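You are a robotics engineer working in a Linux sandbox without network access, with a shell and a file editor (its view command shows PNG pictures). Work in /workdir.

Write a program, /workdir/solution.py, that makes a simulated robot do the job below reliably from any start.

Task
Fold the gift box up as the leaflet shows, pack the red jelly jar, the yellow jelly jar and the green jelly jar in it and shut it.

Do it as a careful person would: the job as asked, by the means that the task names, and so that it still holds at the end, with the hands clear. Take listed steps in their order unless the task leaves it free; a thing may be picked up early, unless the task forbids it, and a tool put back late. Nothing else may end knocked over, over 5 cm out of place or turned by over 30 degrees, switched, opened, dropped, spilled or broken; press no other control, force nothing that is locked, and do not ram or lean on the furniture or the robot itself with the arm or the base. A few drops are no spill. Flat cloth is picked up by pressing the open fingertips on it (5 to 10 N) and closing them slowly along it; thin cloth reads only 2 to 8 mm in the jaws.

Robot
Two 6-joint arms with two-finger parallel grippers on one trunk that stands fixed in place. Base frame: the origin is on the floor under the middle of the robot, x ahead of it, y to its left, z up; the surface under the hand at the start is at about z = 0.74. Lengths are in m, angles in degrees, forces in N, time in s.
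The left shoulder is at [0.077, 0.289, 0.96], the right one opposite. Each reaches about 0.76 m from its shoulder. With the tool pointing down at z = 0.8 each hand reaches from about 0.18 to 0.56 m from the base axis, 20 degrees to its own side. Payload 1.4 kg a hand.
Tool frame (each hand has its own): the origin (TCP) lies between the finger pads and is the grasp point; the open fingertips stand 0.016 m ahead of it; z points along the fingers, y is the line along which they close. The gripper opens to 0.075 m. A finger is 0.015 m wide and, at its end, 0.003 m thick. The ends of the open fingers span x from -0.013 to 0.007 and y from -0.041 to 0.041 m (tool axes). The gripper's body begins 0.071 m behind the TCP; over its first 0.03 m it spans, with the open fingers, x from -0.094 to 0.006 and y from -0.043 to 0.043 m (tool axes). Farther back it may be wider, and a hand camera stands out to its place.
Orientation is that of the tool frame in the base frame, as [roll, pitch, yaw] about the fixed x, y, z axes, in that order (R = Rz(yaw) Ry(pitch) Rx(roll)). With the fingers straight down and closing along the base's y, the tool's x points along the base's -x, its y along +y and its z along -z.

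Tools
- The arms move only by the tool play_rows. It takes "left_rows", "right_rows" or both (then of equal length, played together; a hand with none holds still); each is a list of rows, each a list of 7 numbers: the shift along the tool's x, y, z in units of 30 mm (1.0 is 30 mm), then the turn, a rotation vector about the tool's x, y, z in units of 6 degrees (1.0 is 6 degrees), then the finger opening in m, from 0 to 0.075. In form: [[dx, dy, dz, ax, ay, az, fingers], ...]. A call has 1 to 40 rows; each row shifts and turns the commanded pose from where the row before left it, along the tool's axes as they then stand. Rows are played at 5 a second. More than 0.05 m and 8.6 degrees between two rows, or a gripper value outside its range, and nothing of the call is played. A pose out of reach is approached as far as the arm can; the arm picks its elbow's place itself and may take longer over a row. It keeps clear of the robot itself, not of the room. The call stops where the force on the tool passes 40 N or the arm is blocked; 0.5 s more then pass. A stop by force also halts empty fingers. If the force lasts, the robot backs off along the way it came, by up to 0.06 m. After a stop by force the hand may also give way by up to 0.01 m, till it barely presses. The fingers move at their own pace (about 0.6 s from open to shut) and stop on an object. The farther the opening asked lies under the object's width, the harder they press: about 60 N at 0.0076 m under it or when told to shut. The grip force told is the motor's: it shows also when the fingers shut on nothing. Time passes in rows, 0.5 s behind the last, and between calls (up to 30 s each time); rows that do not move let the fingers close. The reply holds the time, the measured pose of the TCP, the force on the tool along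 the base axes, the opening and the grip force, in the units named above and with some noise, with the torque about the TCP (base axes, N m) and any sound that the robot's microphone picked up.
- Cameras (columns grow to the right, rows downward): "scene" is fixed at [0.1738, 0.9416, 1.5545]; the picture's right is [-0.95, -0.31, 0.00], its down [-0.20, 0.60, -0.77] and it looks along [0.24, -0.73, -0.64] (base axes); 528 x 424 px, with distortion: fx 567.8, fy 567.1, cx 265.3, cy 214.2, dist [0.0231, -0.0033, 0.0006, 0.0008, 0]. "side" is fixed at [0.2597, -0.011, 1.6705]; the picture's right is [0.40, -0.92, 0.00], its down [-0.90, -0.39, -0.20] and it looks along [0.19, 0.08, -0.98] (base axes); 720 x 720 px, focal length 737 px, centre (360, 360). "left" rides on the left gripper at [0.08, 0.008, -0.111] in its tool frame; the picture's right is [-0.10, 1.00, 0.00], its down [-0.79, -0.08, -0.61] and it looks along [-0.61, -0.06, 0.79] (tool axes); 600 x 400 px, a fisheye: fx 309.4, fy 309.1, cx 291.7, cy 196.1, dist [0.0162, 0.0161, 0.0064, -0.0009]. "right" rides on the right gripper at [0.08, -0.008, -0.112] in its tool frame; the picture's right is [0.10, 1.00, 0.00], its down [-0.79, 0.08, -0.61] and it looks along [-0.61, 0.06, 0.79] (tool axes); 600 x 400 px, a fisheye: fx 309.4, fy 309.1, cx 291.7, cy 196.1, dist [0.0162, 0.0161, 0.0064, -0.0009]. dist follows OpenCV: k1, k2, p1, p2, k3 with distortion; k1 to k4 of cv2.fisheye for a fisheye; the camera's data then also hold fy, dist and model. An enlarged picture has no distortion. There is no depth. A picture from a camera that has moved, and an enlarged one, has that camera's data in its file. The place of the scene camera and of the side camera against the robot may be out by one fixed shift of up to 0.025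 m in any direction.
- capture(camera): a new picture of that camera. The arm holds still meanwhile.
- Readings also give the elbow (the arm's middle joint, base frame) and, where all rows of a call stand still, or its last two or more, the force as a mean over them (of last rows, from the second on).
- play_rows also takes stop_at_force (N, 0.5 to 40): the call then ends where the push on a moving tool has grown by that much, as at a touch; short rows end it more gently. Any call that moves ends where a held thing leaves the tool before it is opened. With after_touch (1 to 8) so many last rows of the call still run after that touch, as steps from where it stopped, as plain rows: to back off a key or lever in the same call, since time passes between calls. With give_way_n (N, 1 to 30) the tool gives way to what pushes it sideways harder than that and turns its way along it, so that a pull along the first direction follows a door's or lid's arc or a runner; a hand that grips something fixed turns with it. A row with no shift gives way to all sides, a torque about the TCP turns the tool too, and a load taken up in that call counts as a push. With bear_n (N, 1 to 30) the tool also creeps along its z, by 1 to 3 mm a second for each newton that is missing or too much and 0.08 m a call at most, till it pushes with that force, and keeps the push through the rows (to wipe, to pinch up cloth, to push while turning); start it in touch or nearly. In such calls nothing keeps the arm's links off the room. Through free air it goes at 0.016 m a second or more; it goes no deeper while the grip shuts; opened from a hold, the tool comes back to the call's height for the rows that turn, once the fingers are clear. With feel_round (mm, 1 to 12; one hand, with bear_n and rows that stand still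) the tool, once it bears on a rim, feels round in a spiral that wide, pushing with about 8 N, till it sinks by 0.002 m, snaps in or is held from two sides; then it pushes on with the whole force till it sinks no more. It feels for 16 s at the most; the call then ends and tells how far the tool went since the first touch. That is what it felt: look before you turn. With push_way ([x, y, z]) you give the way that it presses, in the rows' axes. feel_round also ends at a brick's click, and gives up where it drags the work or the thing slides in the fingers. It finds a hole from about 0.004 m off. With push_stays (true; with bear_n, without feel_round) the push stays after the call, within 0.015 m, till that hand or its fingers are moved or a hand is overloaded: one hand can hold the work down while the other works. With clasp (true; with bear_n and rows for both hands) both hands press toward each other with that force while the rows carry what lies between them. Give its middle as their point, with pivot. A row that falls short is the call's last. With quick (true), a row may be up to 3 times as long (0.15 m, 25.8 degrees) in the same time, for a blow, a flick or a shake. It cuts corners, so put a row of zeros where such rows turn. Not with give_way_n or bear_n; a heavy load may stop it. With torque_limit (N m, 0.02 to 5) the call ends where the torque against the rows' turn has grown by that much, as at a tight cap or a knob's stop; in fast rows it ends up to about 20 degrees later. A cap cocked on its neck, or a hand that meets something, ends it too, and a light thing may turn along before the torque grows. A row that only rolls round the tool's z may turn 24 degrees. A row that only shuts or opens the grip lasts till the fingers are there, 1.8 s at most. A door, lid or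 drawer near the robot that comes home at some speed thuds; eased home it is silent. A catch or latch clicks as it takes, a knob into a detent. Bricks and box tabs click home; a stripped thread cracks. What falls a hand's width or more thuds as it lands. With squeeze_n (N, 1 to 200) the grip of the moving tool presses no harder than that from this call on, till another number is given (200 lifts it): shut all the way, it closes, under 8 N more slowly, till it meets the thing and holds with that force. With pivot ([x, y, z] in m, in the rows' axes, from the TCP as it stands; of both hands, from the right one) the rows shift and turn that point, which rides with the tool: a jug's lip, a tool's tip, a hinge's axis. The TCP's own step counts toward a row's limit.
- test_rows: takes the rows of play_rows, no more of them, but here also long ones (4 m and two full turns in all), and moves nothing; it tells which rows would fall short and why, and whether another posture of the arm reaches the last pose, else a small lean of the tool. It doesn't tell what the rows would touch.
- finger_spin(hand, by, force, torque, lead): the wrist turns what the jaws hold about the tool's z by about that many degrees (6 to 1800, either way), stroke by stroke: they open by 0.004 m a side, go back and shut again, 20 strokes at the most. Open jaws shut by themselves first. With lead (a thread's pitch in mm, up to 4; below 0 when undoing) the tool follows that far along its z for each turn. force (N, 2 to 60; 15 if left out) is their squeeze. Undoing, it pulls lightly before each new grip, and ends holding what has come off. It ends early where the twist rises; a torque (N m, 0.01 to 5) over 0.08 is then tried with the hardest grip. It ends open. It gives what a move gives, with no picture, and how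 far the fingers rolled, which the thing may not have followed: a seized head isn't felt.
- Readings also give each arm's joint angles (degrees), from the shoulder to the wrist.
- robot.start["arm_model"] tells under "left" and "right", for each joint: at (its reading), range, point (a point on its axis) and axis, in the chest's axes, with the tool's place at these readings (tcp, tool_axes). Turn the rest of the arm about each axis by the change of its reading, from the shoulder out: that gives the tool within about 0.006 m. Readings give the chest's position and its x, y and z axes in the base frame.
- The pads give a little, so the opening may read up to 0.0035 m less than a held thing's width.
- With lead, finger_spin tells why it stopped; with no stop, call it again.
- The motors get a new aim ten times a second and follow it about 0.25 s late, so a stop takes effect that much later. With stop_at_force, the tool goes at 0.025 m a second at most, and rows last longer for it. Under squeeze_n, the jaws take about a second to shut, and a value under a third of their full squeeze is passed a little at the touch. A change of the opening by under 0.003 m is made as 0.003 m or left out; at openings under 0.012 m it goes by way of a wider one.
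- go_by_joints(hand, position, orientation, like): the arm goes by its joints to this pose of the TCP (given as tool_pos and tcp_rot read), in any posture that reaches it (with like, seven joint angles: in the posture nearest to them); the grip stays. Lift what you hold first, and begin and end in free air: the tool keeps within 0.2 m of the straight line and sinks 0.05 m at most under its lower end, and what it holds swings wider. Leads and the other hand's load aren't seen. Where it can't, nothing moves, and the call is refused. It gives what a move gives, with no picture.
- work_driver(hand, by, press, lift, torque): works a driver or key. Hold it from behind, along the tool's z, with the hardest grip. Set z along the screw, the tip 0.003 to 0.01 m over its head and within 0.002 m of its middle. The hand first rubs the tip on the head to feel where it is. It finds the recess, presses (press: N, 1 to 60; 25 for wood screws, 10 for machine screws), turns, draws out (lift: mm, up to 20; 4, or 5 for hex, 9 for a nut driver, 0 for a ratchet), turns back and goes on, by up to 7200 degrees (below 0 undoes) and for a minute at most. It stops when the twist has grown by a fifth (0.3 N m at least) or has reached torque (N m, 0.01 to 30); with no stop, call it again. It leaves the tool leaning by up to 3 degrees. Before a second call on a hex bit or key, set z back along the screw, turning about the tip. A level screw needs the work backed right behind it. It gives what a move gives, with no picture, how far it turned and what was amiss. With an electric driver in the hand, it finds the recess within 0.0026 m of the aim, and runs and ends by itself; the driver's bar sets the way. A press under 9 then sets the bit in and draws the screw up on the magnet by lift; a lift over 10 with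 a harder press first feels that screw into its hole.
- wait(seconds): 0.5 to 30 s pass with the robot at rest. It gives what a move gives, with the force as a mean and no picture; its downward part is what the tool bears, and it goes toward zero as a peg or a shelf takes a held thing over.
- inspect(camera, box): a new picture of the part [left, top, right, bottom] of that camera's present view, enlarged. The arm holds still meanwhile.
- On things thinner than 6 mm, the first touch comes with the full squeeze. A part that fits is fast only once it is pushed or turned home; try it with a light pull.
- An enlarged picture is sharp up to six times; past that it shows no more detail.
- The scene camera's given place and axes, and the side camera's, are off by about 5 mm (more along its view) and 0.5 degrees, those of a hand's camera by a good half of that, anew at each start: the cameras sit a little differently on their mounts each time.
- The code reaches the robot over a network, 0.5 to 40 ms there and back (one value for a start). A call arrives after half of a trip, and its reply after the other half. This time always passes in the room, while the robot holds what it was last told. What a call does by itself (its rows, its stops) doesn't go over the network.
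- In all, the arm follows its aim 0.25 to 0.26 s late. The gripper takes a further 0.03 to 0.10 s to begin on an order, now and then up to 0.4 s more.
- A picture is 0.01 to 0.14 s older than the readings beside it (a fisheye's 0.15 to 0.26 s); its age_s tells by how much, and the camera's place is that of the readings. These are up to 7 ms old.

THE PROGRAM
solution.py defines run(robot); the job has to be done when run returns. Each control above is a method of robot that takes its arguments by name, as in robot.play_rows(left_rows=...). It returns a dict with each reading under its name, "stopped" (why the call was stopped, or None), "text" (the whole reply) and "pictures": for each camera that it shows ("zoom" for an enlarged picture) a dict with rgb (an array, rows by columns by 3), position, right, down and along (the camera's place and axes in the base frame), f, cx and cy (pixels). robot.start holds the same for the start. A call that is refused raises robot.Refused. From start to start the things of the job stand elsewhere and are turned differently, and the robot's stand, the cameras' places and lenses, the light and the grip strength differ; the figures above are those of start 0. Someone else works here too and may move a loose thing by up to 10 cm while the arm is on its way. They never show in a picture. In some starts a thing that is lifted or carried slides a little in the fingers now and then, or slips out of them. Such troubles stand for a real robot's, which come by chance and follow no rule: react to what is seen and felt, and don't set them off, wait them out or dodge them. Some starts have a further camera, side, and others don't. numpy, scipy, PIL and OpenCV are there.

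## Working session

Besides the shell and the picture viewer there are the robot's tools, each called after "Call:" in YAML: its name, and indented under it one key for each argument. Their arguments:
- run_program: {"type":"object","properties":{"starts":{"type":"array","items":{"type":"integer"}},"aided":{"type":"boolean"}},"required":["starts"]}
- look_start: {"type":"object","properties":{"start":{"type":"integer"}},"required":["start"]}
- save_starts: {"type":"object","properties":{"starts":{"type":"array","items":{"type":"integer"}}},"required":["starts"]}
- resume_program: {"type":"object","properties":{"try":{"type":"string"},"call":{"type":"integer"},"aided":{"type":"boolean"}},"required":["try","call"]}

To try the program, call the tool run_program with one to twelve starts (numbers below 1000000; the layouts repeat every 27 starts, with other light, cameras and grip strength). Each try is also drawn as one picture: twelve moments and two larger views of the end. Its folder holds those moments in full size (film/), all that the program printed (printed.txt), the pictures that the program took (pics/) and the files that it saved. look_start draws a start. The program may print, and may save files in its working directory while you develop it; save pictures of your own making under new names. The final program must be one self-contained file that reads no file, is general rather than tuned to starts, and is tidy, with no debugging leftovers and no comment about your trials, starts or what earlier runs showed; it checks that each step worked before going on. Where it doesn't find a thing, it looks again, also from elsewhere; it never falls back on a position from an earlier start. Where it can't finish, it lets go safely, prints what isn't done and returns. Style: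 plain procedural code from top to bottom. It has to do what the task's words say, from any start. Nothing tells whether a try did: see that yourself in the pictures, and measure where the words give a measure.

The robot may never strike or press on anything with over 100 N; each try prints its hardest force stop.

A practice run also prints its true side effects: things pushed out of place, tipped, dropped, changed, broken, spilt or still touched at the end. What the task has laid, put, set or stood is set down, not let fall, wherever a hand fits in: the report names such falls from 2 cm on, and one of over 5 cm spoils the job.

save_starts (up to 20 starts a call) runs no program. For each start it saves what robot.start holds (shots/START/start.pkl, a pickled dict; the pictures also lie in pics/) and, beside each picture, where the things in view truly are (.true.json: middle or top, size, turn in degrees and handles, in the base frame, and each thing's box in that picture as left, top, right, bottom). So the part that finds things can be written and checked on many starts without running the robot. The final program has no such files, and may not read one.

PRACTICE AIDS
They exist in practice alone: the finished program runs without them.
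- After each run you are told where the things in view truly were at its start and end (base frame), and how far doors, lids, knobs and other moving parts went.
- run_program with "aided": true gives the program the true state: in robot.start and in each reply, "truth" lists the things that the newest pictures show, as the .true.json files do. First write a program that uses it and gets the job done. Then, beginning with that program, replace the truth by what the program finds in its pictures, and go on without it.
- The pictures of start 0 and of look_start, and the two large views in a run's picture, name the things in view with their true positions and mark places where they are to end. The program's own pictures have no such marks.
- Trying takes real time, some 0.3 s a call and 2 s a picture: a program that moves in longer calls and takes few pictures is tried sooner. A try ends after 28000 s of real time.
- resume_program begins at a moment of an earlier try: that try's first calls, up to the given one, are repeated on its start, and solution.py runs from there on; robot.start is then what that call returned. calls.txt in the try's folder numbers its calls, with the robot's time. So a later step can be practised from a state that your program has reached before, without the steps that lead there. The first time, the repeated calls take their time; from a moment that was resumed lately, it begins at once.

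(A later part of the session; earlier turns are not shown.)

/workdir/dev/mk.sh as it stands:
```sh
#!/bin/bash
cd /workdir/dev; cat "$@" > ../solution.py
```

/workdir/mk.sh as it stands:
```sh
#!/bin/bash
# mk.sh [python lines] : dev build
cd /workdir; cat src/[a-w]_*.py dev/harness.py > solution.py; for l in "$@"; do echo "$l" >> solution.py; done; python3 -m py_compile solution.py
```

```bash
cd /workdir; cat src/m_sides.py src/n_jars.py src/o_lid.py src/w_main.py
```

```text
# ---------------------------------------------------------------- the ears and the side walls
def fold_flap(hand, flap, x, y, axes_at, top, newtons, hold):
    """Push an upright flap round at the point (x, y), far past square, and let it spring back."""
    out = END[hand] * box_axes()[:, 0]

    def at(angle, push=0.0):
        return pushing(hand, axes_at(angle), flap, END[hand] * x, y, {flap: angle}, push)

    place, R = on_panel(flap, [END[hand] * x, y, -11], {flap: 0})[0], axes_at(0)
    play({hand: [via(hand, place + 0.08 * out + 0.06 * UP, R), aim(hand, place + 0.04 * out + 0.01 * UP, R)]})
    learn_sag(hand)
    play({hand: [aim(hand, place, R)]}, step=0.02)
    play({hand: [at(a, newtons) for a in (*range(0, top - 5, 15), top)]}, step=0.011, hold=hold)
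    play({hand: [at(a) for a in range(top - 15, 50, -20)]}, step=0.015)
    withdraw(hand, 0.1, 0.03 * out)


def fold_ears(hand):
    """With the other hand holding the box, fold in those ears at this hand's end that still stand out."""
    front, back = "front ear" + MARK[hand], "back ear" + MARK[hand]
    hold_front(OTHER[hand])
    if S.angle[back] < EAR_IN:
        fold_flap(hand, back, 123.5, 66, lambda a: blend(stance(hand, 25, 50, -30), stance(hand, 20, 40, -45),
                                                        (a - 20) / 140), 163, 1.2, 3)
    if S.angle[front] < EAR_IN:
        fold_flap(hand, front, 120.5, -83, lambda a: stance(hand, 0, 38, 0), 163, 1.2, 3)
    release_front(OTHER[hand])
    look(shift=0.015, folds={front: (86, -20, 115), back: (86, -20, 115), "back": (74, 55, 100), **nearby("front")})


def ears_in(hand):
    return min(S.angle["front ear" + MARK[hand]], S.angle["back ear" + MARK[hand]]) > EAR_IN


def straighten_back():
    """Push the back wall upright again from behind the lid's wing."""
    hold_front("right")
    R, start = stance("left", 10, 40, 0), S.angle["back"] - 10

    def at(angle, x=108):
        return via("left", on_panel("back", [-x, 169, -7], {"back": angle})[0], R)

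    play({"left": [at(start, 175), at(start)]})
    play({"left": [at(a) for a in np.linspace(start, 97, 5)]}, step=0.01, hold=5)
    play({"left": [at(80), at(70), at(70, 175)]}, step=0.02)
    release_front("right")
    look(shift=0.015, folds={"back": (85, 55, 100), **nearby("front", "lid")})


def roll_side(hand):
    """Raise the outer wall at this hand's end, roll the inner wall over the ears and press its tab home."""
    e, holder, y = END[hand], OTHER[hand], -24
    outer, top, inner = (name + MARK[hand] for name in ("outer", "top", "inner"))
    spot, axes = hold_front(holder)

    def tilted(degrees):
        pivot, Q = np.array([-e * 90.8, 0, 0]), turn([0, -e, 0], degrees)
        return aim(holder, on_box(*(pivot + Q @ (spot - pivot))) + 0.0006 * degrees * UP, box_axes() @ Q @ axes,
                   push=-2 * UP * (degrees == 0))

    def leaning(degrees):
        return box_axes() @ turn([0, e, 0], degrees) @ lean(90, 20, 90)

    def raising(angle):
        return pushing(hand, leaning(50), outer, e * np.interp(angle, [10, 70], [198, 188]), y, {outer: angle}, 1)

    def rolling(angle):
        R, first = leaning(np.interp(angle, [0, 95], [50, 0])), min(0.8 * angle, 88)
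        place, Q = on_panel(inner, [e * np.interp(angle, [70, 130], [188, 194]), y, -CARD / 2],
                            {outer: 90, top: first, inner: angle - first})
        gap = np.interp(angle, [10, 75], [0, 1]) * (np.interp(angle, [100, 130], [102, 97]) - e * in_box(place)[0]) / 1000
        return aim(hand, place, R, gap, 2 * Q[:, 2], finger(R, gap + 0.003, e * box_axes()[:, 0]))

    R = leaning(50)
    point = corner(R, -UP)
    play({holder: [tilted(3.5)]}, step=0.01)
    hover({hand: (on_box(e * 226, y, 2), R, point)})
    play({hand: [aim(hand, on_box(e * x, y, 4), R, point=point) for x in (226, 198)]}, step=0.01)
    play({hand: [raising(8)], holder: [tilted(0)]}, step=0.01)
    play({hand: [raising(a) for a in (20, 32, 44, 56, 68, 80, 90)]}, step=0.02)
    play({hand: [rolling(a) for a in range(10, 171, 10)]}, step=0.005, squeeze_n=200)
    clinch(hand, leaning(0), e * 88, y)
    play({hand: [via(hand, on_box(e * 170, -40, 150), stance(hand, 0, 38, 0), 0.03)]})
    release_front(holder)
    look(shift=0.015, folds={outer: (90, 0, 95), top: (90, 0, 110), inner: (90, 0, 110), **nearby("front", "back")})


def clinch(hand, R, x, y):
    """Squeeze a rolled wall together and draw it down till its tab clicks into the base."""
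    clicks = S.clicks
    grip(hand, 0, hold=7, squeeze_n=35)
    grip(hand, 0, squeeze_n=11)
    for newtons, z in ((17, 13), (22, 9)):
        play({hand: [aim(hand, on_box(x, y, z), R, 0, -newtons * UP)]}, step=0.004, hold=2)
        if S.clicks > clicks:
            break
    play({hand: [aim(hand, where(hand)[0], R)]}, step=0.01)
    grip(hand, 0.03, squeeze_n=200)
    withdraw(hand, 0.08)


def side_done(hand):
    return S.angle["outer" + MARK[hand]] > 82 and S.angle["top" + MARK[hand]] + S.angle["inner" + MARK[hand]] > 160


def lean_lid_back():
    """Bend the lid backward, out of the way of the jars."""
    hold_front("left")
    R = stance("right", 60, 45, 60)

    def at(angle, off=0.0, newtons=0.0):
        place, Q = on_panel("lid", [45, 200, CARD / 2 + off], {"lid": angle})
        return aim("right", place, R, 0, -newtons * Q[:, 2], corner(R, -Q[:, 2]))

    start = max(S.angle["lid"], -5)
    play({"right": [at(start, 40), at(start, 5)]})
    play({"right": [at(a, 0, 1.3) for a in np.linspace(start, -50, 6)]}, step=0.015, hold=10)
    play({"right": [at(-35), at(-15), at(0), at(0, 40)]}, step=0.02)
    release_front("left")
    look(shift=0.015, folds={"lid": (-20, -45, 20), **nearby("tuck")})

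# ---------------------------------------------------------------- handling the jars
GRASP = 0.01 * UP
JAR_GAP = 0.064
PACKING_TILT = 30
STORE = [np.array([x, y, TABLE + JAR + 0.001]) for x, y in ((0.515, -0.185), (0.592, -0.118), (0.58, -0.185))]
SLOTS = {"red": -47, "yellow": 0, "green": 47}


def apart(a, b):
    return np.linalg.norm((a - b)[:2])


def other_jars(colour):
    return [place for c, place in S.jars.items() if c != colour]


def jar_axes(hand, colour, middle, tilt, gap=JAR_GAP):
    """Tool axes with a given lean that reach a jar's place and keep the fingers off the other jars, or None."""
    best, radial = (-np.inf, 0, None), bearing(middle - S.arm[hand].point[0])
    for off in (0, 15, -15, 30, -30, 45, -45, 60, -60, 80, -80):
        room = 0.01
        for other in other_jars(colour):
            ahead, aside, _ = np.abs((other - middle) @ turn(UP, radial + off))
            room = min(room, np.hypot(max(ahead - 0.02, 0), aside - gap / 2 - 0.003) - JAR - 0.005)
        R = lean(radial + off, tilt, radial + off)
        if room > best[0] + 0.001 and reaches(hand, middle + GRASP, R, TCP):
            best = room, off, R
    return best[2]


def choose_grasp(colour, tilts):
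    for hands, leans in (("right",), tilts[:2]), (HANDS, tilts):
        for tilt in leans:
            for hand in hands:
                R = jar_axes(hand, colour, S.jars[colour], tilt)
                if R is not None:
                    return hand, tilt, R
    raise Trouble("the %s jar stands out of reach" % colour)


def holds_jar(hand):
    return 0.034 < opening(hand) < 0.047


def take_jar(colour, tilts):
    """Pick a jar up, after a last look at it from just above; gives the hand and its lean."""
    for _ in range(4):
        hand, tilt, R = choose_grasp(colour, tilts)
        guess = S.jars[colour]
        play({hand: [via(hand, guess + GRASP - 0.06 * R[:, 2] + 0.04 * UP, R, JAR_GAP, point=TCP)]}, step=0.04, hold=SETTLE)
        learn_sag(hand)
        seen = spot_jar([wrist_view(hand)], colour, guess, 0.04)
        if seen is None:
            find_jar(colour, guess)
            continue
        S.jars[colour] = seen
        if apart(seen, guess) < 0.008:
            break
    else:
        raise Trouble("the %s jar was not found again" % colour)
    play({hand: [via(hand, seen + GRASP + h * UP, R, JAR_GAP, point=TCP) for h in (0.045, 0.02, 0)]}, step=0.015)
    if where(hand, TCP)[0][2] > (seen + GRASP)[2] + 0.006:
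        raise Trouble("the fingers did not get down round the %s jar" % colour)
    grip(hand, 0, hold=6, squeeze_n=40)
    if not holds_jar(hand):
        raise Trouble("the %s hand missed the %s jar" % (hand, colour))
    S.carried = hand, seen, R
    play({hand: [via(hand, seen + GRASP + h * UP, R, point=TCP) for h in (0.03, 0.06)]}, step=0.02)
    return hand, tilt


def set_jar_down(hand, middle, R):
    """Lower the held jar on to a place, let go and rise clear of it."""
    play({hand: [via(hand, middle + GRASP + 0.024 * UP, R, point=TCP)]}, step=0.02)
    if not holds_jar(hand):
        raise Trouble("a jar slipped out of the %s hand" % hand)
    learn_sag(hand)
    move(hand, middle + GRASP - 0.001 * UP, point=TCP, step=0.008, hold=1)
    gap = opening(hand) + 0.008
    grip(hand, gap)
    S.carried = None
    play({hand: [via(hand, middle + GRASP + h * UP, R, gap, point=TCP) for h in (0.035, 0.07)]}, step=0.02)


def off_blank(place):
    """How far a place lies outside the flat blank."""
    spot = tuple(map(float, in_box(place)[:2]))
    return -max(cv2.pointPolygonTest(np.float32(panel[3]), spot, True) for panel in PANELS.values()) / 1000


def in_the_way(colour):
    place = S.jars[colour]
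    if min(apart(place, spot) for spot in STORE) < 0.008:
        return False
    return (place[0] < 0.505 or apart(place, np.r_[TURNING_PLACE, 0]) < 0.268
            or min(apart(place, spot) for spot in STORE) < 0.058
            or jar_axes("right", colour, place, PACKING_TILT) is None)


def possible_moves():
    """The jars in the way, each with a free place in the store, the shortest way first."""
    moves = [(apart(S.jars[c], spot), c, spot) for c in COLOURS if in_the_way(c) for spot in STORE
             if off_blank(spot) > 0.03 and min(apart(spot, other) for other in other_jars(c)) > 0.052]
    return [move[1:] for move in sorted(moves, key=lambda move: move[0])]


def free_place(hand, colour, tilt):
    """A free place on the table that both this hand and the right one reach."""
    places = np.array([0.5, 0.0, TABLE + JAR + 0.001]) + grid(0.1, 0.15, 0.02)
    for place in sorted(places, key=lambda p: apart(p, S.jars[colour])):
        if (off_blank(place) > 0.03 or off_blank(place) < -0.025) \
                and min(apart(place, other) for other in other_jars(colour)) > 0.07 \
                and jar_axes(hand, colour, place, tilt) is not None \
                and jar_axes("right", colour, place, PACKING_TILT) is not None:
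            return place
    raise Trouble("there is no free place for the %s jar" % colour)


def store_jar():
    """Stand one jar where it is clear of the folding."""
    colour, place = possible_moves()[0]
    hand, tilt = take_jar(colour, (30, 38, 45, 52))
    if hand == "left":
        place = free_place(hand, colour, tilt)
    R = jar_axes(hand, colour, place, tilt, 0.05)
    if R is None:
        raise Trouble("the store is out of reach")
    play({hand: [via(hand, place + GRASP + 0.06 * UP, R, point=TCP)]})
    set_jar_down(hand, place, R)
    if hand == "left":
        park(hand)
    S.jars[colour] = place


def pack_jar(colour):
    x, R = SLOTS[colour], stance("right", 0, PACKING_TILT, 0)
    gate, slot = on_box(210, -25, 115), on_box(x, -2, CARD + 21)
    play({"right": [via("right", gate + 0.03 * UP, R, JAR_GAP, point=TCP)]}, step=0.04)
    take_jar(colour, (PACKING_TILT,))
    play({"right": [via("right", p, R, point=TCP) for p in (gate, on_box(x + 60, -20, 112), on_box(x, -6, 105))]})
    set_jar_down("right", slot, R)
    S.jars[colour] = slot
    play({"right": [via("right", p, R, JAR_GAP, point=TCP) for p in (on_box(x + 30, -15, 115), gate)]})


def packed(colour):
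    x, y, _ = in_box(S.jars[colour])
    return abs(x) < 62 and abs(y) < 28

# ---------------------------------------------------------------- the lid
def tuck_grip(hand, angles=None):
    """Place and axes at which a hand holds the tuck by its faces, from its own end."""
    e, slant = END[hand], np.radians(28)
    place, Q = on_panel("tuck", [e * 55, 235, 0], angles)
    z, x = Q @ [-e * np.cos(slant), -np.sin(slant), 0], Q @ [e * np.sin(slant), -np.cos(slant), 0]
    return place, np.stack([x, np.cross(z, x), z], 1)


def hold_tuck(hand):
    place, R = tuck_grip(hand)
    play({hand: [via(hand, place - d * R[:, 2], R, 0.04) for d in (0.1, 0.045)]})
    learn_sag(hand)
    move(hand, place, R, step=0.015)
    grip(hand, 0, hold=5, squeeze_n=40)
    if not 0.0005 < opening(hand) < 0.004:
        raise Trouble("the %s hand missed the tuck" % hand)


def release_tuck(hand):
    grip(hand, 0.035)
    withdraw(hand, 0.1)


def fold_wing(hand):
    wing = "wing" + MARK[hand]
    hold_tuck(OTHER[hand])
    fold_flap(hand, wing, 117.6, 158, lambda a: blend(stance(hand, 20, 50, -10), stance(hand, 25, 55, -15),
                                                      (a - 20) / 140), 168, 1.8, 20)
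    release_tuck(OTHER[hand])
    look(shift=0.015, folds={wing: (96, -20, 120), **nearby("lid", "tuck")})


def bend_tuck():
    hold_tuck("right")
    lid, tuck = S.angle["lid"], S.angle["tuck"]

    def at(lid, tuck):
        return aim("right", *tuck_grip("right", {"lid": lid, "tuck": tuck}))

    play({"right": [at(lid + (-15 - lid) * t, tuck + (92 - tuck) * t) for t in np.linspace(0, 1, 8)[1:]]},
         step=0.02, hold=3)
    play({"right": [at(-15, a) for a in (75, 60, 45)]}, step=0.02)
    release_tuck("right")
    look(shift=0.015, folds={"tuck": (42, 0, 70), "lid": (-12, -35, 15)})


def fork_axes(tilt, side=12):
    return turn(box_axes()[:, 0], tilt) @ stance("right", 0, side, 0)


def on_tuck(lid, tuck, tilt, gap, newtons, side=12, off=(0, 0, 0)):
    """Waypoint of the right hand astride the lid's top crease, its near finger bearing on the tuck."""
    R, angles = fork_axes(tilt, side), {"lid": lid, "tuck": tuck}
    place = on_panel("tuck", [40, 242.7, -CARD / 2], angles)[0] + box_axes() @ off
    toward_hinge = -on_panel("lid", [0, 0, 0], angles)[1][:, 1]
    return via("right", place, R, gap, newtons * toward_hinge, finger(R, gap + 0.001, box_axes()[:, 1]))


def on_lid(lid, tilt, gap, newtons):
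    """Waypoint of the right hand with its far finger bearing on the lid."""
    R = fork_axes(tilt)
    place, Q = on_panel("lid", [40, 174.7, -CARD / 2], {"lid": lid})
    return aim("right", place, R, gap, newtons * Q[:, 2], finger(R, gap + 0.001, -box_axes()[:, 1]))


def shut_lid():
    """Push lid and tuck down together, pinch the tuck under the lid, guide it in behind the front wall and press."""
    lid, tuck = S.angle["lid"], S.angle["tuck"]
    play({"right": [on_tuck(lid, tuck, 18, 0.07, 0, 20, off)
                    for off in ((0.1, 0.02, 0.055), (0, 0.02, 0.05), (0, 0.015, 0.008))]}, squeeze_n=200)
    learn_sag("right")
    stations = [(14, 56, 14, 0.07, 2), (18, 66, 13, 0.07, 3), (22, 78, 12, 0.07, 3.5), (26, 90, 11, 0.065, 4),
                (30, 102, 10, 0.055, 4.5), (33, 113, 9, 0.048, 4.5)]
    way = [on_tuck(lid, tuck, 18, 0.07, 0, 20), on_tuck(lid + 12, tuck + 5, 16, 0.07, 1, 16)]
    play({"right": way + [on_tuck(*s) for s in stations if sum(s[:2]) > lid + tuck + 20]}, step=0.008)
    play({"right": [on_tuck(35, 114, 10, 0.043, 4), on_tuck(37, 114, 11, 0.038, 2)]}, step=0.004, hold=2)
    play({"right": [on_tuck(a, 114, a - 33, 0.038, 0) for a in (46, 54, 60, 66)]}, step=0.008)
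    play({"right": [on_lid(67, 28, 0.038, 1), on_lid(68, 18, 0.044, 2), on_lid(70, 8, 0.055, 2)]}, step=0.006)
    play({"right": [on_lid(a, 0, 0.065, 3) for a in (72, 78, 84, 90)] + [on_lid(90, 0, 0.065, 8)]},
         step=0.006, hold=10)
    move("right", goal_pose("right")[0] + 0.07 * UP)
    look(shift=0.015, folds={"lid": (90, 0, 95), "tuck": (90, 30, 120)})


def lid_shut():
    return S.angle["lid"] > 85 and S.angle["tuck"] > 82

# ---------------------------------------------------------------- the job
EAR_IN = 72


def let_go():
    """Put back a jar that is still held, open both hands and draw them clear."""
    if S.carried and holds_jar(S.carried[0]):
        hand, middle, R = S.carried
        play({hand: [via(hand, place, R, point=TCP) for place in
                     (np.r_[where(hand, TCP)[0][:2], TABLE + 0.115], np.r_[middle[:2], TABLE + 0.115])]})
        set_jar_down(hand, middle, R)
    S.carried = None
    for hand in HANDS:
        take_reading_as_goal(hand)
        if where(hand)[0][2] < TABLE + 0.22:
            grip(hand, max(opening(hand) + 0.012, 0.035), squeeze_n=200)
            withdraw(hand, 0.05)
            play({hand: [aloft(hand)]})


def until(done, step, what, tries=3):
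    """Do a step, again if need be, till its result is seen."""
    for _ in range(tries):
        if done():
            return
        try:
            step()
        except Trouble as trouble:
            print("Trying again, as %s." % trouble)
            let_go()
            look(0.06, 20, {name: (a, a - 30, a + 60) for name, a in S.angle.items() if abs(a) > 10})
    if not done():
        raise Trouble(what)


def lay_out():
    """Clear the jars away and bring the flat blank in front of the robot, lid to the left."""
    for colour in COLOURS:
        find_jar(colour)
    until(lambda: not possible_moves(), store_jar, "the jars could not be moved aside", 7)
    look(0.03)
    until(blank_near, shift_blank, "the flat box could not be drawn near", 4)
    for _ in range(12):
        for colour in filter(in_the_way, COLOURS):
            find_jar(colour, S.jars[colour])
        until(lambda: not possible_moves(), store_jar, "the jars could not be moved aside", 7)
        if blank_placed():
            return
        (turn_blank if blank_near() else shift_blank)()
    raise Trouble("the flat box could not be turned")


def raise_walls():
    angle = S.angle
    until(lambda: angle["tuck"] > 9 or angle["back"] > 20, lambda: crimp("left", "tuck", -20, 208.7, 260.2),
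          "the lid could not be lifted off the table")
    until(lambda: angle["front"] > 9, lambda: crimp("left", "front", -40, -51, -108.3),
          "the front wall could not be lifted off the table")
    until(lambda: angle["back"] > 76, raise_back, "the back wall does not stand")
    until(lambda: angle["front"] > 74, raise_front, "the front wall does not stand")


def close_sides():
    until(box_placed, place_box, "the box could not be turned")
    for hand in HANDS[::-1]:
        until(lambda: ears_in(hand), lambda: fold_ears(hand), "the %s ears are not folded in" % hand)
    until(lambda: S.angle["back"] > 80, straighten_back, "the back wall does not stand")
    for hand in HANDS:
        until(box_placed, place_box, "the box could not be put straight")
        until(lambda: side_done(hand), lambda: roll_side(hand), "the %s side wall is not locked" % hand)


def pack():
    until(lambda: S.angle["lid"] < -10, lean_lid_back, "the lid is in the way")
    for colour in COLOURS:
        until(lambda: packed(colour), lambda: pack_jar(colour), "the %s jar is not packed" % colour)
    look()


def shut():
    for hand in HANDS[::-1]:
        until(lambda: S.angle["wing" + MARK[hand]] > 88, lambda: fold_wing(hand), "the %s wing is not folded" % hand)
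    until(lambda: S.angle["tuck"] > 30, bend_tuck, "the tuck is not folded")
    until(lid_shut, shut_lid, "the lid is not shut")


def run(robot):
    wake(robot)
    try:
        get_bearings()
        lay_out()
        raise_walls()
        close_sides()
        pack()
        shut()
        print("The box is folded, packed and shut.")
    except Trouble as trouble:
        print("Not done: %s." % trouble)
        let_go()
    park(*HANDS)
```

```bash
cd /workdir; cat dev/harness.py; cat last.sh v.sh; cat dev/ev.py dev/vr.py; ls runs | tail -15; df -h /workdir | tail -1
```

```text
# ================================================================ dev harness
import pickle, os, glob, time, sys, traceback
np.set_printoptions(precision=3,suppress=True,linewidth=170)
CFG=SimpleNamespace(fix=False,trace=False,stop=None,pics=False)
class Wrapped:
    def __init__(s,r,n): s.r=r; s.n=n; s.start=r.start; s.Refused=r.Refused; s.truth=[]
    def __getattr__(s,k):
        f=getattr(s.r,k)
        def g(**kw):
            s.n+=1; out=f(**kw); s.last=out
            if k in('capture','inspect'):
                if 'truth' in out: truth_update(out)
            elif k!='test_rows':
                extra=[l for l in out['text'].split('\n') if not any(l.startswith(k) for k in ('left_','right_','clock','chest','left joints','right joints','stops so far'))]
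                if extra: print('   !',s.n,caller(),str(extra)[:260])
            return out
        return g
def caller():
    return '/'.join('%s:%d'%(f.name,f.lineno) for f in traceback.extract_stack() if f.name in globals() and f.name not in('caller','run','until','play','_play','staged','move','grip'))[-60:]
NAMES={'front wall':'front','back wall':'back','lid':'lid','tuck flap':'tuck'}
for a,b in (('right','+'),('left','-')):
    NAMES.update({a+' front ear':'front ear'+b,a+' back ear':'back ear'+b,a+' lid wing':'wing'+b,a+' outer wall':'outer'+b,a+' wall top':'top'+b,a+' inner wall':'inner'+b})
def things(r):
    t=r['truth']
    if isinstance(t,dict): t=t['things']
    return {x['name'].replace('gift box ',''):x for x in t}
def truth_update(r):
    t=things(r); V=S.true
    for k,v in t.items():
        if 'now' in v: V.angle[NAMES[k]]=v['now']; V.when[NAMES[k]]=S.robot.n if hasattr(S,'robot') else 0
        if 'jar' in k:
            c=k.split()[0]; p=np.array(v['centre']); V.jars[c]=p; V.jar_tilt[c]=v.get('tilt')
    if 'gift box' in t:
        b=t['gift box']; c=np.array(b['centre'][:2]); fresh={NAMES[k] for k in t if k in NAMES}
        def chain(n): return [] if PANELS[n][0]=='base' else [PANELS[n][0]]+chain(PANELS[n][0])
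        parts=[k for k in t if k in NAMES and 'pivot' in t[k]]
        free=sorted({a for k in parts for a in chain(NAMES[k])}-fresh)
        def f(x):
            Fm=panel_frames({**V.angle,**dict(zip(free,x[3:]))}); out=[x[:2]-c,[(x[2]-b['yaw'])*0.001],(x[3:]-[V.angle[n] for n in free])*2e-5]
            for k in parts:
                n=NAMES[k]; R,tt=Fm[n]; Q=turn(UP,x[2]); p=Q@(R@[*PANELS[n][1],0]+tt)/1000+[*x[:2],TABLE]; ax=Q@R@[*PANELS[n][2],0]; d=p-t[k]['pivot']
                out.append(d-ax*(d@ax))
            return np.concatenate(out)
        x=least_squares(f,[*c,b['yaw'],*[V.angle[n] for n in free]],x_scale=[.001,.001,1]+[1]*len(free)).x; V.centre=x[:2]; V.yaw=x[2]; V.tilt=b.get('tilt')
        for n,a in zip(free,x[3:]):
            if abs(a-V.angle[n])>2: V.angle[n]=a
            V.when[n]=S.robot.n if hasattr(S,'robot') else 0
def mine(p):
    o,m,a=S.gauge; return np.r_[m+turn(UP,a)[:2,:2]@(p[:2]-o),p[2:]]
def short(k): return k.replace(' ear','E').replace('front','fr').replace('back','bk')
def show(tag):
    V=S.true; old=V.shown; ch={k:v for k,v in V.angle.items() if abs(v-old.get(k,0))>1.9}; old.update(ch)
    return '%s %s | c %s %.1f%s'%(tag,' '.join('%s=%.0f'%(short(k),v) for k,v in ch.items()),np.round(mine(V.centre)*1000),wrap(V.yaw+S.gauge[2]),' TILT %s'%V.tilt if V.tilt else '')
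def pack_view(v): return {**{k:x for k,x in v.items() if k not in('rgb','light','warm','pale','card','jar','free')},'mask':cv2.imencode('.png',np.uint8(v['free']))[1],'png':cv2.imencode('.png',v['rgb'])[1]}
def record(kind,**d):
    S.records=getattr(S,'records',0)+1; V=S.true
    if S.aided and hasattr(S,'gauge'):
        d['true']=dict(centre=mine(V.centre),yaw=V.yaw+S.gauge[2],angle=dict(V.angle),jars={c:mine(p) for c,p in V.jars.items()},jar_tilt=dict(V.jar_tilt),age={k:S.robot.n-n for k,n in V.when.items()})
    pickle.dump(d,open('rec_%03d_%s.pkl'%(S.records,kind),'wb'))
_locate=locate
def locate(views,shift,swing,folds):
    prior=dict(centre=S.centre.copy(),yaw=S.yaw,angle=dict(S.angle)); t0=time.time()
    share=_locate(views,shift,swing,folds); t0=time.time()-t0
    who=[f.name for f in traceback.extract_stack() if f.name in globals() and f.name not in('look','locate')][-1]
    record('box',views=[pack_view(v) for v in views],prior=prior,args=(shift,swing,folds),who=who)
    if S.aided:
        V=S.true; e=(S.centre-mine(V.centre))*1000; ey=wrap(S.yaw-V.yaw-S.gauge[2]); ea={k:S.angle[k]-v for k,v in V.angle.items() if abs(S.angle[k]-v)>3 and S.robot.n-V.when.get(k,-9)<5}
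        print('#%d'%S.records,show(who),'|',' '.join('%s=%.0f'%(short(k),S.angle[k]) for k in folds if S.robot.n-V.when.get(k,-9)>=5),'| err %s %.1f'%(np.round(e,1),ey),' '.join('%s%+.0f'%(short(k),v) for k,v in ea.items()),'sh %.2f'%share,'%.0fs'%t0 if t0>2 else '')
        if CFG.fix:
            if np.linalg.norm(e)>5 or abs(ey)>2.5: S.centre=mine(V.centre); S.yaw=wrap(V.yaw+S.gauge[2]); print('    FIXED POSE')
            for k,v in V.angle.items():
                if abs(S.angle[k]-v)>7: S.angle[k]=v
    else: print('#%d'%S.records,who,' '.join('%s=%.0f'%(short(k),S.angle[k]) for k in folds),np.round(S.centre*1000),'%.1f sh %.2f'%(S.yaw,share))
    return share
_look=look
def look(*a,**k):
    _look(*a,**k); mark()
    if CFG.stop and CFG.stop(): raise SystemExit
_spot=spot_jar
def spot_jar(views,colour,around,half):
    p=_spot(views,colour,around,half)
    record('jar',views=[pack_view(v) for v in views],args=(colour,around,half))
    if S.aided:
        q=mine(S.true.jars[colour]) if colour in S.true.jars else None
        e=None if p is None or q is None else np.round((p-q)[:2]*1000,1)
        if p is None or q is None or np.linalg.norm(e)>(4 if half<0.1 else 8) or S.true.jar_tilt.get(colour): print('#%d'%S.records,'jar',colour,half,'seen',p,'true',q,'err',e,S.true.jar_tilt.get(colour))
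    elif p is None: print('#%d'%S.records,'jar',colour,half,'none')
    return p
_play=play
def play(paths,**k):
    _play(paths,**k)
    if CFG.trace and S.aided:
        cam=CFG.trace if isinstance(CFG.trace,str) else 'scene'; c=S.fixed[cam]; (u,v),z=project(c,on_box(0,0,50)); h=0.24*c['f']/z; H,W=c['size']
        r=S.robot.inspect(camera=cam,box=[int(np.clip(a,0,m)) for a,m in ((u-h,W),(v-h,H),(u+h,W),(v+h,H))])
        tag=caller().split('/')[-2:]; 
        if CFG.pics: save(tag[-1].replace(':','_'),r['pictures']['zoom']['rgb'])
        print('     ',show('/'.join(tag)),' '.join('%s F%s o%.1f'%(h[0],np.round(force(h)),opening(h)*1000) for h in paths))
def save(name,rgb):
    S.shot=getattr(S,'shot',0)+1; cv2.imwrite('v%02d_%s.jpg'%(S.shot,name),rgb[...,::-1])
def fingerprint(r): return '%.1f_'%r['clock']+'_'.join('%.1f'%(v*1000) for h in HANDS for v in r[h+'_tool_pos'])
def mark():
    S.reading=S.robot.wait(seconds=0.5)
    d={k:v for k,v in vars(S).items() if k not in('robot','shot')}
    d['n']=S.robot.n; d['reading']={k:v for k,v in S.reading.items() if k not in('pictures','truth')}
    key='%s_%d'%(os.path.basename(os.getcwd()),S.robot.n)
    pickle.dump(d,open('/workdir/state/%s.pkl'%key,'wb'))
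    open('/workdir/state/index.txt','a').write('%s %s %s\n'%(key,fingerprint(S.reading),S.robot.n))
    print('      @%d t%.0f'%(S.robot.n,S.reading['clock']))
STAGES=['get_bearings','lay_out','raise_walls','close_sides','pack','shut']
def begin(robot):
    if robot.start.get('clock',0)>0.5:
        me=np.array([float(v) for v in fingerprint(robot.start).split('_')])
        rows=[l.split() for l in open('/workdir/state/index.txt')][::-1]
        key,fp,n=min(rows,key=lambda r:np.abs(np.array([float(v) for v in r[1].split('_')])-me).sum())
        vars(S).update(pickle.load(open('/workdir/state/%s.pkl'%key,'rb'))); S.robot=Wrapped(robot,S.n); S.reading=robot.start
        print('resumed',key,fp,fingerprint(robot.start)); S.aided=S.aided and 'truth' in robot.start; return
    S.stage=0; S.aided='truth' in robot.start
    S.true=SimpleNamespace(angle=dict.fromkeys(PANELS,0.0),jars={},jar_tilt={},shown={},when={})
    if S.aided: truth_update(robot.start)
    S.fixed={k:{**{a:b for a,b in c.items() if a!='rgb'},'size':c['rgb'].shape[:2]} for k,c in robot.start['pictures'].items() if k not in HANDS}
    wake(Wrapped(robot,0))
_fit_arm=fit_arm
def fit_arm(arm,sightings):
    arm.misfit=_fit_arm(arm,sightings); arm.count=len(sightings); return arm.misfit
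def run(robot):
    t0=time.time(); begin(robot)
    try:
        while S.stage<len(STAGES):
            globals()[STAGES[S.stage]]()
            if S.stage==0:
                if S.aided: S.gauge=(S.true.centre.copy(),S.centre.copy(),wrap(S.yaw-S.true.yaw)); print('gauge',np.round((S.centre-S.true.centre)*1000,1),'%.2f'%S.gauge[2])
                for h in HANDS: a=S.arm[h]; print(h,np.round(np.degrees(a.offset),1),np.round(a.shift*1000),np.round(a.mount[:3]*1000),a.count,'%.2f'%a.misfit)
            S.stage+=1; mark()
        print('DONE')
    except Trouble as trouble:
        print('NOT DONE:',trouble,[f.name for f in traceback.extract_tb(sys.exc_info()[2])][-5:]); let_go()
    except SystemExit: return
    park(*HANDS)
    if S.aided: print({short(k):round(v) for k,v in S.true.angle.items() if k!='base'})
    print('cpu %.0f real %.0f'%(time.process_time(),time.time()-t0))
#!/bin/bash
cat $(ls -d /workdir/runs/* | tail -1)/printed.txt
#!/bin/bash
cd /workdir; rm -f /tmp/s.jpg; python3 dev/sheet.py "$@" 2>&1 | tail -1
import time,sys
exec(open('/workdir/dev/rec.py').read())
def short(k): return k.replace(' ear','E').replace('front','fr').replace('back','bk')
def evaluate(f,always=False):
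    d=rec(f)
    if 'true' not in d: return
    setstate(d['prior']); t0=time.time(); sh=locate(d['views'],*d['args']); t0=time.time()-t0; T=d['true']
    e=(S.centre-T['centre'])*1000; ea={k:S.angle[k]-v for k,v in T['angle'].items() if k in d['args'][2] and abs(S.angle[k]-v)>3 and T['age'].get(k,99)<5}
    if always or sh<0.85 or np.linalg.norm(e)>3.5 or ea:
        print(f.split('/')[-2][:3],f[-11:-8],d['who'],'%.2f'%sh,np.round(e,1),'%.1f'%wrap(S.yaw-T['yaw']),' '.join('%s%+.0f(%.0f)'%(short(k),v,T['angle'][k]) for k,v in ea.items()),'%.1fs'%t0)
if __name__=='__main__':
    for a in sys.argv[1:]:
        run,_,ns=a.partition(':')
        for f in ([find(run,int(n)) for n in ns.split(',')] if ns else sorted(glob.glob('/workdir/runs/%s*/rec_*box.pkl'%run))): evaluate(f,bool(ns))
exec(open('/workdir/dev/rec.py').read())
import sys
rows=[]
for a in sys.argv[2:]:
    d=rec(find(sys.argv[1],int(a)))
    st=[]
    if 'prior' in d:
        setstate(d['prior']); sh=locate(d['views'],*d['args']); st=[(now(),(0,255,0))]; print(a,d['who'],'share %.2f'%sh)
    ims=[draw(v,st,1.15) for v in d['views']]
    row=np.hstack([cv2.resize(i,(690,460)) for i in ims]+[np.zeros((460,690,3),np.uint8)]*(2-len(ims)))
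    cv2.putText(row,a,(4,20),0,0.7,(0,255,255),2); rows.append(row)
cv2.imwrite('/tmp/s.jpg',np.vstack(rows))
051_start19
052_start19
053_start19
054_start19
055_start19
056_start19
057_start19
058_start19
059_start19
060_start19
061_start19
062_start19
063_start19
064_start19
065_start19
/dev/vda        252G  2.4G   79G   3% /
```

```bash
cd /workdir; ./mk.sh; cat runs/064_start19/printed.txt | tail -30; cat runs/065_start19/printed.txt | tail -30
```

```text
      @316 t487
   ! 331 close_sides:1531/roll_side:1186/clinch:1198 ['heard: click']
#29 roll_side fr=90 bkE-=89 outer-=90 top-=92 inner-=88 | c [420.  39.] -90.9 | stale  | err [-0.6 -0.9] -0.2 bkE--6 outer-+5 top-+5 sh 0.57
      @343 t538
   ! 358 close_sides:1531/roll_side:1186/clinch:1198 ['heard: click']
#30 roll_side outer+=90 top+=95 | c [422.  40.] -90.6 | stale inner+=91 | err [-0.9 -1.2] -0.1 frE+-3 outer-+5 top-+5 sh 0.54
      @370 t589
      @371 t590
#31 lean_lid_back lid=-17 tuck=11 inner+=84 | c [424.  39.] -90.3 | stale  | err [-2.1 -1.5] -0.4 frE+-3 inner++7 outer-+5 top-+6 sh 0.56
      @387 t621
#34 jar green 0.04 seen [ 0.631 -0.231  0.762] true [ 0.635 -0.229  0.761] err [-4.1 -2.1] 0
#35 pack bkE+=89 | c [424.  39.] -90.4 | stale  | err [-0.3 -0.6] -0.0 frE+-3 inner++7 outer-+5 top-+6 sh 0.57
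      @428 t703
      @429 t704
#36 fold_wing tuck=16 wing+=94 | c [424.  42.] -90.6 | stale  | err [ 0.3 -0.6] -0.0 frE+-3 wing+-41 inner++7 outer-+5 top-+6 sh 0.57
      @444 t739
#37 fold_wing tuck=13 wing+=102 | c [424.  43.] -90.5 | stale  | err [ 0.  -1.1] -0.1 frE+-3 inner++7 outer-+5 top-+6 sh 0.56
      @459 t774
#38 fold_wing tuck=16 wing-=97 | c [423.  41.] -91.3 | stale  | err [ 0.4 -0.5] -0.0 frE+-3 inner++7 outer-+5 top-+6 sh 0.56
      @474 t808
#39 bend_tuck lid=-13 tuck=40 | c [428.  42.] -91.8 | stale  | err [-0.2 -0.2] -0.1 frE+-3 inner++7 outer-+5 top-+6 sh 0.55
      @486 t834
#40 shut_lid lid=27 tuck=66 | c [469.  47.] -79.3 | stale  | err [-63.2  -6.6] -9.2 lid-30 tuck+15 frE+-3 bkE--6 outer-+5 top-+6 sh 0.24
      @498 t864
#41 shut_lid  | c [469.  47.] -79.3 | stale  | err [-71.  -10.7] -6.8 lid+67 tuck+27 frE+-3 bkE--6 outer-+5 top-+6 sh 0.25
      @510 t893
      @511 t894
DONE
{'fr': 90, 'bk': 89, 'lid': 29, 'tuck': 66, 'frE+': 89, 'bkE+': 89, 'wing+': 101, 'outer+': 90, 'top+': 94, 'inner+': 85, 'frE-': 89, 'bkE-': 90, 'wing-': 97, 'outer-': 90, 'top-': 91, 'inner-': 88}
cpu 13 real 369
resumed 064_start19_486 833.6_257.2_391.5_992.8_247.2_-393.5_993.8 833.6_257.2_391.4_992.8_247.2_-393.5_993.6
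      shut:1545/shut_lid:1444 bk=90 lid=-22 tuck=67 | c [428.  41.] -91.8 r F[-2. -2.  0.] o69.9
      shut:1545/shut_lid:1449 tuck=114 | c [428.  41.] -91.9 r F[ 3. -2. 16.] o48.5
      shut:1545/shut_lid:1450 lid=-18 | c [428.  42.] -91.8 r F[ 2. -3. 17.] o38.6
      shut:1545/shut_lid:1451 bk=84 lid=61 | c [453.  41.] -89.3 TILT 19 r F[-1. -1.  4.] o37.7
      shut:1545/shut_lid:1452 bk=91 lid=29 tuck=70 | c [468.  48.] -76.7 r F[-0. -1. -0.] o54.7
      shut:1545/shut_lid:1453 lid=34 tuck=92 | c [468.  48.] -76.7 r F[-0. -0.  0.] o64.6
      shut:1545/shut_lid:1455 lid=27 tuck=66 | c [468.  48.] -76.8 r F[ 0. -0. -0.] o64.9
      look:689/watch:682  | c [468.  48.] -76.8 l F[-1.  1. -1.] o0.0 r F[1. 1. 0.] o0.0
      watch:684/park:314  | c [468.  48.] -76.9 l F[2. 0. 0.] o0.0 r F[ 1. -1. -0.] o0.0
#40 shut_lid  | c [468.  48.] -76.9 | stale  | err [-59.6  -7.5] -13.8 lid-30 tuck+21 frE+-3 bkE--6 outer-+5 top-+6 sh 0.22
      @507 t864
```

Call:
resume_program:
  try: "064_start19"
  call: 486
  aided: true

```text
start 19: the program ran to its end; ended at 920 s after 36 calls; force stops 0; side effects: none; picture: runs/066_start19/film.png
truly, at the start (base frame, m): gift box middle [0.478, 0.036, 0.741], turned -84.0 degrees; red jelly jar middle [0.467, -0.251, 0.761], turned 82.0 degrees; gift box inside top [0.482, 0.036, 0.742], turned -84.0 degrees; yellow jelly jar middle [0.615, -0.329, 0.761], turned 88.0 degrees; green jelly jar middle [0.62, -0.232, 0.761], turned -156.0 degrees; gift box front wall middle [0.399, 0.027, 0.741], turned to 0.0 degrees (shut 90.0, open 0.0); gift box left front ear middle [0.389, 0.138, 0.741], turned to -0.0 degrees (shut 90.0, open 0.0); gift box right inner wall middle [0.497, -0.145, 0.741], turned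 to -0.0 degrees (shut 90.0, open 0.0); gift box right front ear middle [0.411, -0.083, 0.741], turned to -0.0 degrees (shut 90.0, open 0.0); gift box right wall top middle [0.493, -0.115, 0.741], turned to -0.0 degrees (shut 90.0, open 0.0); gift box right outer wall middle [0.49, -0.084, 0.741], turned to -0.0 degrees (shut 90.0, open 0.0); gift box left outer wall middle [0.466, 0.155, 0.741], turned to -0.0 degrees (shut 90.0, open 0.0); gift box left wall top middle [0.462, 0.186, 0.741], turned to -0.0 degrees (shut 90.0, open 0.0); gift box left inner wall middle [0.459, 0.216, 0.741], turned to -0.0 degrees (shut 90.0, open 0.0); gift box right back ear middle [0.567, -0.066, 0.741], turned to 0.0 degrees (shut 90.0, open 0.0); gift box back wall middle [0.558, 0.044, 0.741], turned to -0.0 degrees (shut 90.0, open 0.0)
truly, at the end (base frame, m): gift box middle [0.432, 0.039, 0.741], turned -84.0 degrees; red jelly jar middle [0.422, 0.085, 0.763], turned 172.0 degrees; gift box inside top [0.436, 0.04, 0.742], turned -84.0 degrees; yellow jelly jar middle [0.424, 0.042, 0.763], turned -173.0 degrees; green jelly jar middle [0.428, 0.0, 0.763], turned -67.0 degrees; gift box left lid wing middle [0.419, 0.119, 0.811], turned to 96.6 degrees (shut 90.0, open 0.0); gift box left wall top middle [0.422, 0.128, 0.799], turned to 91.1 degrees (shut 90.0, open 0.0); gift box left outer wall middle [0.422, 0.13, 0.77], turned to 89.5 degrees (shut 90.0, open 0.0); gift box left inner wall middle [0.423, 0.125, 0.771], turned to 88.2 degrees (shut 90.0, open 0.0); gift box tuck flap middle [0.376, 0.033, 0.849], turned to 50.7 degrees (shut 90.0, open 0.0); cross bar middle [0.508, 0.639, 0.748], turned 0.0 degrees; gift box lid middle [0.441, 0.04, 0.827], turned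 to 53.9 degrees (shut 90.0, open 0.0); gift box right wall top middle [0.442, -0.049, 0.799], turned to 94.5 degrees (shut 90.0, open 0.0); gift box right lid wing middle [0.437, -0.039, 0.811], turned to 101.0 degrees (shut 90.0, open 0.0); gift box front wall middle [0.382, 0.034, 0.77], turned to 90.9 degrees (shut 90.0, open 0.0)
truly, parts that move: gift box front wall turns from 90 (shut) to 0 (open) degrees: 0 at the start, 0 to 91.4 on the way, 90.9 at the end; gift box left front ear turns from 90 (shut) to 0 (open) degrees: -0 at the start, -0 to -0 on the way, -0 at the end; gift box right inner wall turns from 90 (shut) to 0 (open) degrees: -0 at the start, -0 to 84.8 on the way, 84.8 at the end; gift box right front ear turns from 90 (shut) to 0 (open) degrees: -0 at the start, -0 to -0 on the way, -0 at the end; gift box right wall top turns from 90 (shut) to 0 (open) degrees: -0 at the start, -0 to 94.7 on the way, 94.5 at the end; gift box right outer wall turns from 90 (shut) to 0 (open) degrees: -0 at the start, -0 to 89.6 on the way, 89.6 at the end; gift box left outer wall turns from 90 (shut) to 0 (open) degrees: -0 at the start, -0 to 89.5 on the way, 89.5 at the end; gift box left wall top turns from 90 (shut) to 0 (open) degrees: -0 at the start, -0 to 91.3 on the way, 91.1 at the end
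resumed 064_start19_486 833.6_257.2_391.5_992.8_247.2_-393.5_993.8 833.6_257.2_391.4_992.8_247.2_-393.5_993.6
   ! 489 shut:1602/shut_lid:1507 ['stopped in row 6 (right hand): the held thing left the tool; the commanded pose is now the measured one']
Trying again, as a move was cut short (stopped in row 6 (right hand): the held thing left the tool; the commanded pose is now the measured one).
#40 until bk=91 lid=13 tuck=60 | c [427.  39.] -92.0 | frE+=152 bkE+=139 frE-=143 bkE-=142 | err [-1.6 -1.1] -0.2 bk+3 lid-5 tuck+5 wing++4 inner++8 outer-+5 top-+6 sh 0.96 5s
      @497 t861
#41 shut_lid lid=52 tuck=51 | c [429.  39.] -91.6 |  | err [-0.5 -0.3] -0.2 bk+3 lid-4 tuck+6 wing++5 inner++8 outer-+5 top-+6 sh 0.87 
      @509 t890
#42 shut_lid lid=54 | c [446.  42.] -83.3 |  | err [-0.5 -1. ] 0.1 bk+3 lid-4 tuck+5 wing++5 inner++8 outer-+5 top-+6 sh 0.89 
      @521 t920
NOT DONE: the lid is not shut ['run', 'shut', 'until']
{'fr': 91, 'bk': 91, 'lid': 54, 'tuck': 51, 'frE+': 89, 'bkE+': 89, 'wing+': 101, 'outer+': 90, 'top+': 94, 'inner+': 85, 'frE-': 89, 'bkE-': 89, 'wing-': 97, 'outer-': 90, 'top-': 91, 'inner-': 88}
cpu 8 real 60
```

```bash
cd /workdir; ./mk.sh "CFG.trace='side'" "CFG.pics=True" "CFG.stop=lambda: True"; cat runs/066_start19/calls.txt | sed -n '484,495p' | cut -c1-200; cat dev/sheet.py
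```

```text
484 829.5 s capture
485 832.1 s play_rows
486 833.6 s wait
487 838.6 s play_rows
488 843.5 s play_rows
489 844.9 s play_rows
490 846.2 s play_rows
491 847.1 s play_rows
492 848.3 s play_rows
493 852.0 s play_rows
494 852.0 s capture
495 852.1 s capture
import sys,glob,cv2,numpy as np,os
d=sorted(glob.glob('/workdir/runs/*'),key=os.path.getmtime)[-1] if len(sys.argv)<2 or sys.argv[1]=='-' else glob.glob('/workdir/runs/'+sys.argv[1]+'*')[0]
fs=sorted(glob.glob(d+'/v*.jpg'))
if len(sys.argv)>2 and sys.argv[2]!='-': fs=eval('[fs[i] for i in np.r_[%s] if i<len(fs)]'%sys.argv[2])
n=len(fs); cols=int(sys.argv[3]) if len(sys.argv)>3 else (2 if n<=4 else 3 if n<=9 else 4)
w=min(700,1400//cols); ims=[]
for f in fs:
    im=cv2.imread(f); s=w/max(im.shape[:2]); im=cv2.resize(im,None,fx=s,fy=s,interpolation=cv2.INTER_AREA)
    im=(255*(np.clip(im/max(60,np.percentile(im,99.5)),0,1))**0.8).astype(np.uint8)
    cv2.putText(im,os.path.basename(f)[1:-4],(4,16),0,0.55,(0,255,255),1); ims.append(im)
h=max(i.shape[0] for i in ims); rows=(n+cols-1)//cols
o=np.zeros((rows*h,cols*w,3),np.uint8)
for k,im in enumerate(ims): o[k//cols*h:k//cols*h+im.shape[0],k%cols*w:k%cols*w+im.shape[1]]=im
cv2.imwrite('/tmp/s.jpg',o); print(d,n)
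```

Call:
resume_program:
  try: "064_start19"
  call: 486
  aided: true

```text
start 19: the program ran to its end; ended at 865 s after 21 calls; force stops 0; side effects: none; picture: runs/067_start19/film.png
truly, at the start (base frame, m): gift box middle [0.478, 0.036, 0.741], turned -84.0 degrees; red jelly jar middle [0.467, -0.251, 0.761], turned 82.0 degrees; gift box inside top [0.482, 0.036, 0.742], turned -84.0 degrees; yellow jelly jar middle [0.615, -0.329, 0.761], turned 88.0 degrees; green jelly jar middle [0.62, -0.232, 0.761], turned -156.0 degrees; gift box front wall middle [0.399, 0.027, 0.741], turned to 0.0 degrees (shut 90.0, open 0.0); gift box left front ear middle [0.389, 0.138, 0.741], turned to -0.0 degrees (shut 90.0, open 0.0); gift box right inner wall middle [0.497, -0.145, 0.741], turned to -0.0 degrees (shut 90.0, open 0.0); gift box right front ear middle [0.411, -0.083, 0.741], turned to -0.0 degrees (shut 90.0, open 0.0); gift box right wall top middle [0.493, -0.115, 0.741], turned to -0.0 degrees (shut 90.0, open 0.0); gift box right outer wall middle [0.49, -0.084, 0.741], turned to -0.0 degrees (shut 90.0, open 0.0); gift box left outer wall middle [0.466, 0.155, 0.741], turned to -0.0 degrees (shut 90.0, open 0.0); gift box left wall top middle [0.462, 0.186, 0.741], turned to -0.0 degrees (shut 90.0, open 0.0); gift box left inner wall middle [0.459, 0.216, 0.741], turned to -0.0 degrees (shut 90.0, open 0.0); gift box right back ear middle [0.567, -0.066, 0.741], turned to 0.0 degrees (shut 90.0, open 0.0); gift box back wall middle [0.558, 0.044, 0.741], turned to -0.0 degrees (shut 90.0, open 0.0)
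truly, at the end (base frame, m): gift box middle [0.425, 0.042, 0.741], turned -87.0 degrees; red jelly jar middle [0.417, 0.088, 0.763], turned 168.0 degrees; gift box inside top [0.429, 0.042, 0.742], turned -87.0 degrees; yellow jelly jar middle [0.416, 0.045, 0.763], turned -177.0 degrees; green jelly jar middle [0.419, 0.002, 0.763], turned -70.0 degrees; gift box left lid wing middle [0.417, 0.121, 0.812], turned to 96.6 degrees (shut 90.0, open 0.0); gift box left wall top middle [0.42, 0.13, 0.799], turned to 91.2 degrees (shut 90.0, open 0.0); gift box left outer wall middle [0.42, 0.133, 0.77], turned to 89.6 degrees (shut 90.0, open 0.0); gift box left inner wall middle [0.42, 0.128, 0.771], turned to 88.1 degrees (shut 90.0, open 0.0); gift box tuck flap middle [0.369, 0.039, 0.855], turned to 45.5 degrees (shut 90.0, open 0.0); cross bar middle [0.508, 0.639, 0.748], turned 0.0 degrees; gift box lid middle [0.435, 0.042, 0.829], turned to 51.8 degrees (shut 90.0, open 0.0); gift box front wall middle [0.374, 0.039, 0.77], turned to 90.9 degrees (shut 90.0, open 0.0); gift box right wall top middle [0.429, -0.047, 0.799], turned to 94.6 degrees (shut 90.0, open 0.0); gift box right lid wing middle [0.425, -0.037, 0.813], turned to 101.2 degrees (shut 90.0, open 0.0)
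truly, parts that move: gift box front wall turns from 90 (shut) to 0 (open) degrees: 0 at the start, 0 to 91.4 on the way, 90.9 at the end; gift box left front ear turns from 90 (shut) to 0 (open) degrees: -0 at the start, -0 to -0 on the way, -0 at the end; gift box right inner wall turns from 90 (shut) to 0 (open) degrees: -0 at the start, -0 to 84.7 on the way, 84.7 at the end; gift box right front ear turns from 90 (shut) to 0 (open) degrees: -0 at the start, -0 to -0 on the way, -0 at the end; gift box right wall top turns from 90 (shut) to 0 (open) degrees: -0 at the start, -0 to 94.7 on the way, 94.6 at the end; gift box right outer wall turns from 90 (shut) to 0 (open) degrees: -0 at the start, -0 to 89.6 on the way, 89.6 at the end; gift box left outer wall turns from 90 (shut) to 0 (open) degrees: -0 at the start, -0 to 89.6 on the way, 89.6 at the end; gift box left wall top turns from 90 (shut) to 0 (open) degrees: -0 at the start, -0 to 91.3 on the way, 91.2 at the end
resumed 064_start19_486 833.6_257.2_391.5_992.8_247.2_-393.5_993.8 833.6_257.2_391.4_992.8_247.2_-393.5_993.6
      shut:1602/shut_lid:1500 bk=90 | c [428.  41.] -91.7 r F[-0. -0.  1.] o69.9
      shut:1602/shut_lid:1506 lid=40 tuck=113 | c [428.  41.] -91.8 r F[-3. -1.  3.] o48.3
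      shut:1602/shut_lid:1507 tuck=108 | c [438.  44.] -86.6 r F[ 1.  1. -0.] o36.1
      shut:1602/shut_lid:1508 lid=70 tuck=85 | c [438.  44.] -86.8 r F[0. 1. 0.] o39.3
      shut:1602/shut_lid:1509 lid=74 tuck=58 | c [438.  44.] -86.7 r F[-0. -2.  0.] o54.7
      shut:1602/shut_lid:1510 lid=88 tuck=38 | c [438.  44.] -86.7 r F[ 1.  1. 15.] o64.9
      shut:1602/shut_lid:1512 lid=52 tuck=46 | c [438.  44.] -86.6 r F[ 0. -0. -0.] o64.9
      look:741/watch:731  | c [438.  44.] -86.6 l F[-1.  1. -1.] o74.7 r F[1. 1. 0.] o73.8
      watch:734/park:314  | c [438.  44.] -86.6 l F[1. 0. 0.] o0.0 r F[ 1. -0. -1.] o0.0
#40 shut_lid  | c [438.  44.] -86.6 |  | err [-1.5 -0.7] -0.3 inner++7 outer-+5 top-+6 sh 0.90 
      @507 t865
```

```bash
cd /workdir; ./v.sh - 0:6; grep -l "shut_lid\|def lid" old/* dev/*.py | head; ls runs | head -60 | tr '\n' ' '
```

```text
/workdir/runs/067_start19 6
dev/lib2.py
dev/lib3.py
003_start3 005_start7 006_start7 007_start19 008_start7 009_start19 010_start19 011_start20 012_start20 013_start19 014_start19 015_start1 016_start1 017_start1 018_start19 019_start19 020_start19 021_start19 022_start19 023_start19 024_start19 024_start5 024_start7 025_start19 026_start19 027_start19 028_start19 029_start19 030_start19 031_start19 032_start19 033_start19 034_start19 035_start19 036_start19 037_start19 038_start19 039_start19 040_start19 041_start19 042_start19 043_start19 044_start19 045_start19 046_start19 047_start19 048_start19 049_start19 050_start19 051_start19 052_start19 053_start19 054_start19 055_start19 056_start19 057_start19 058_start19 059_start19 060_start19 061_start19 
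```

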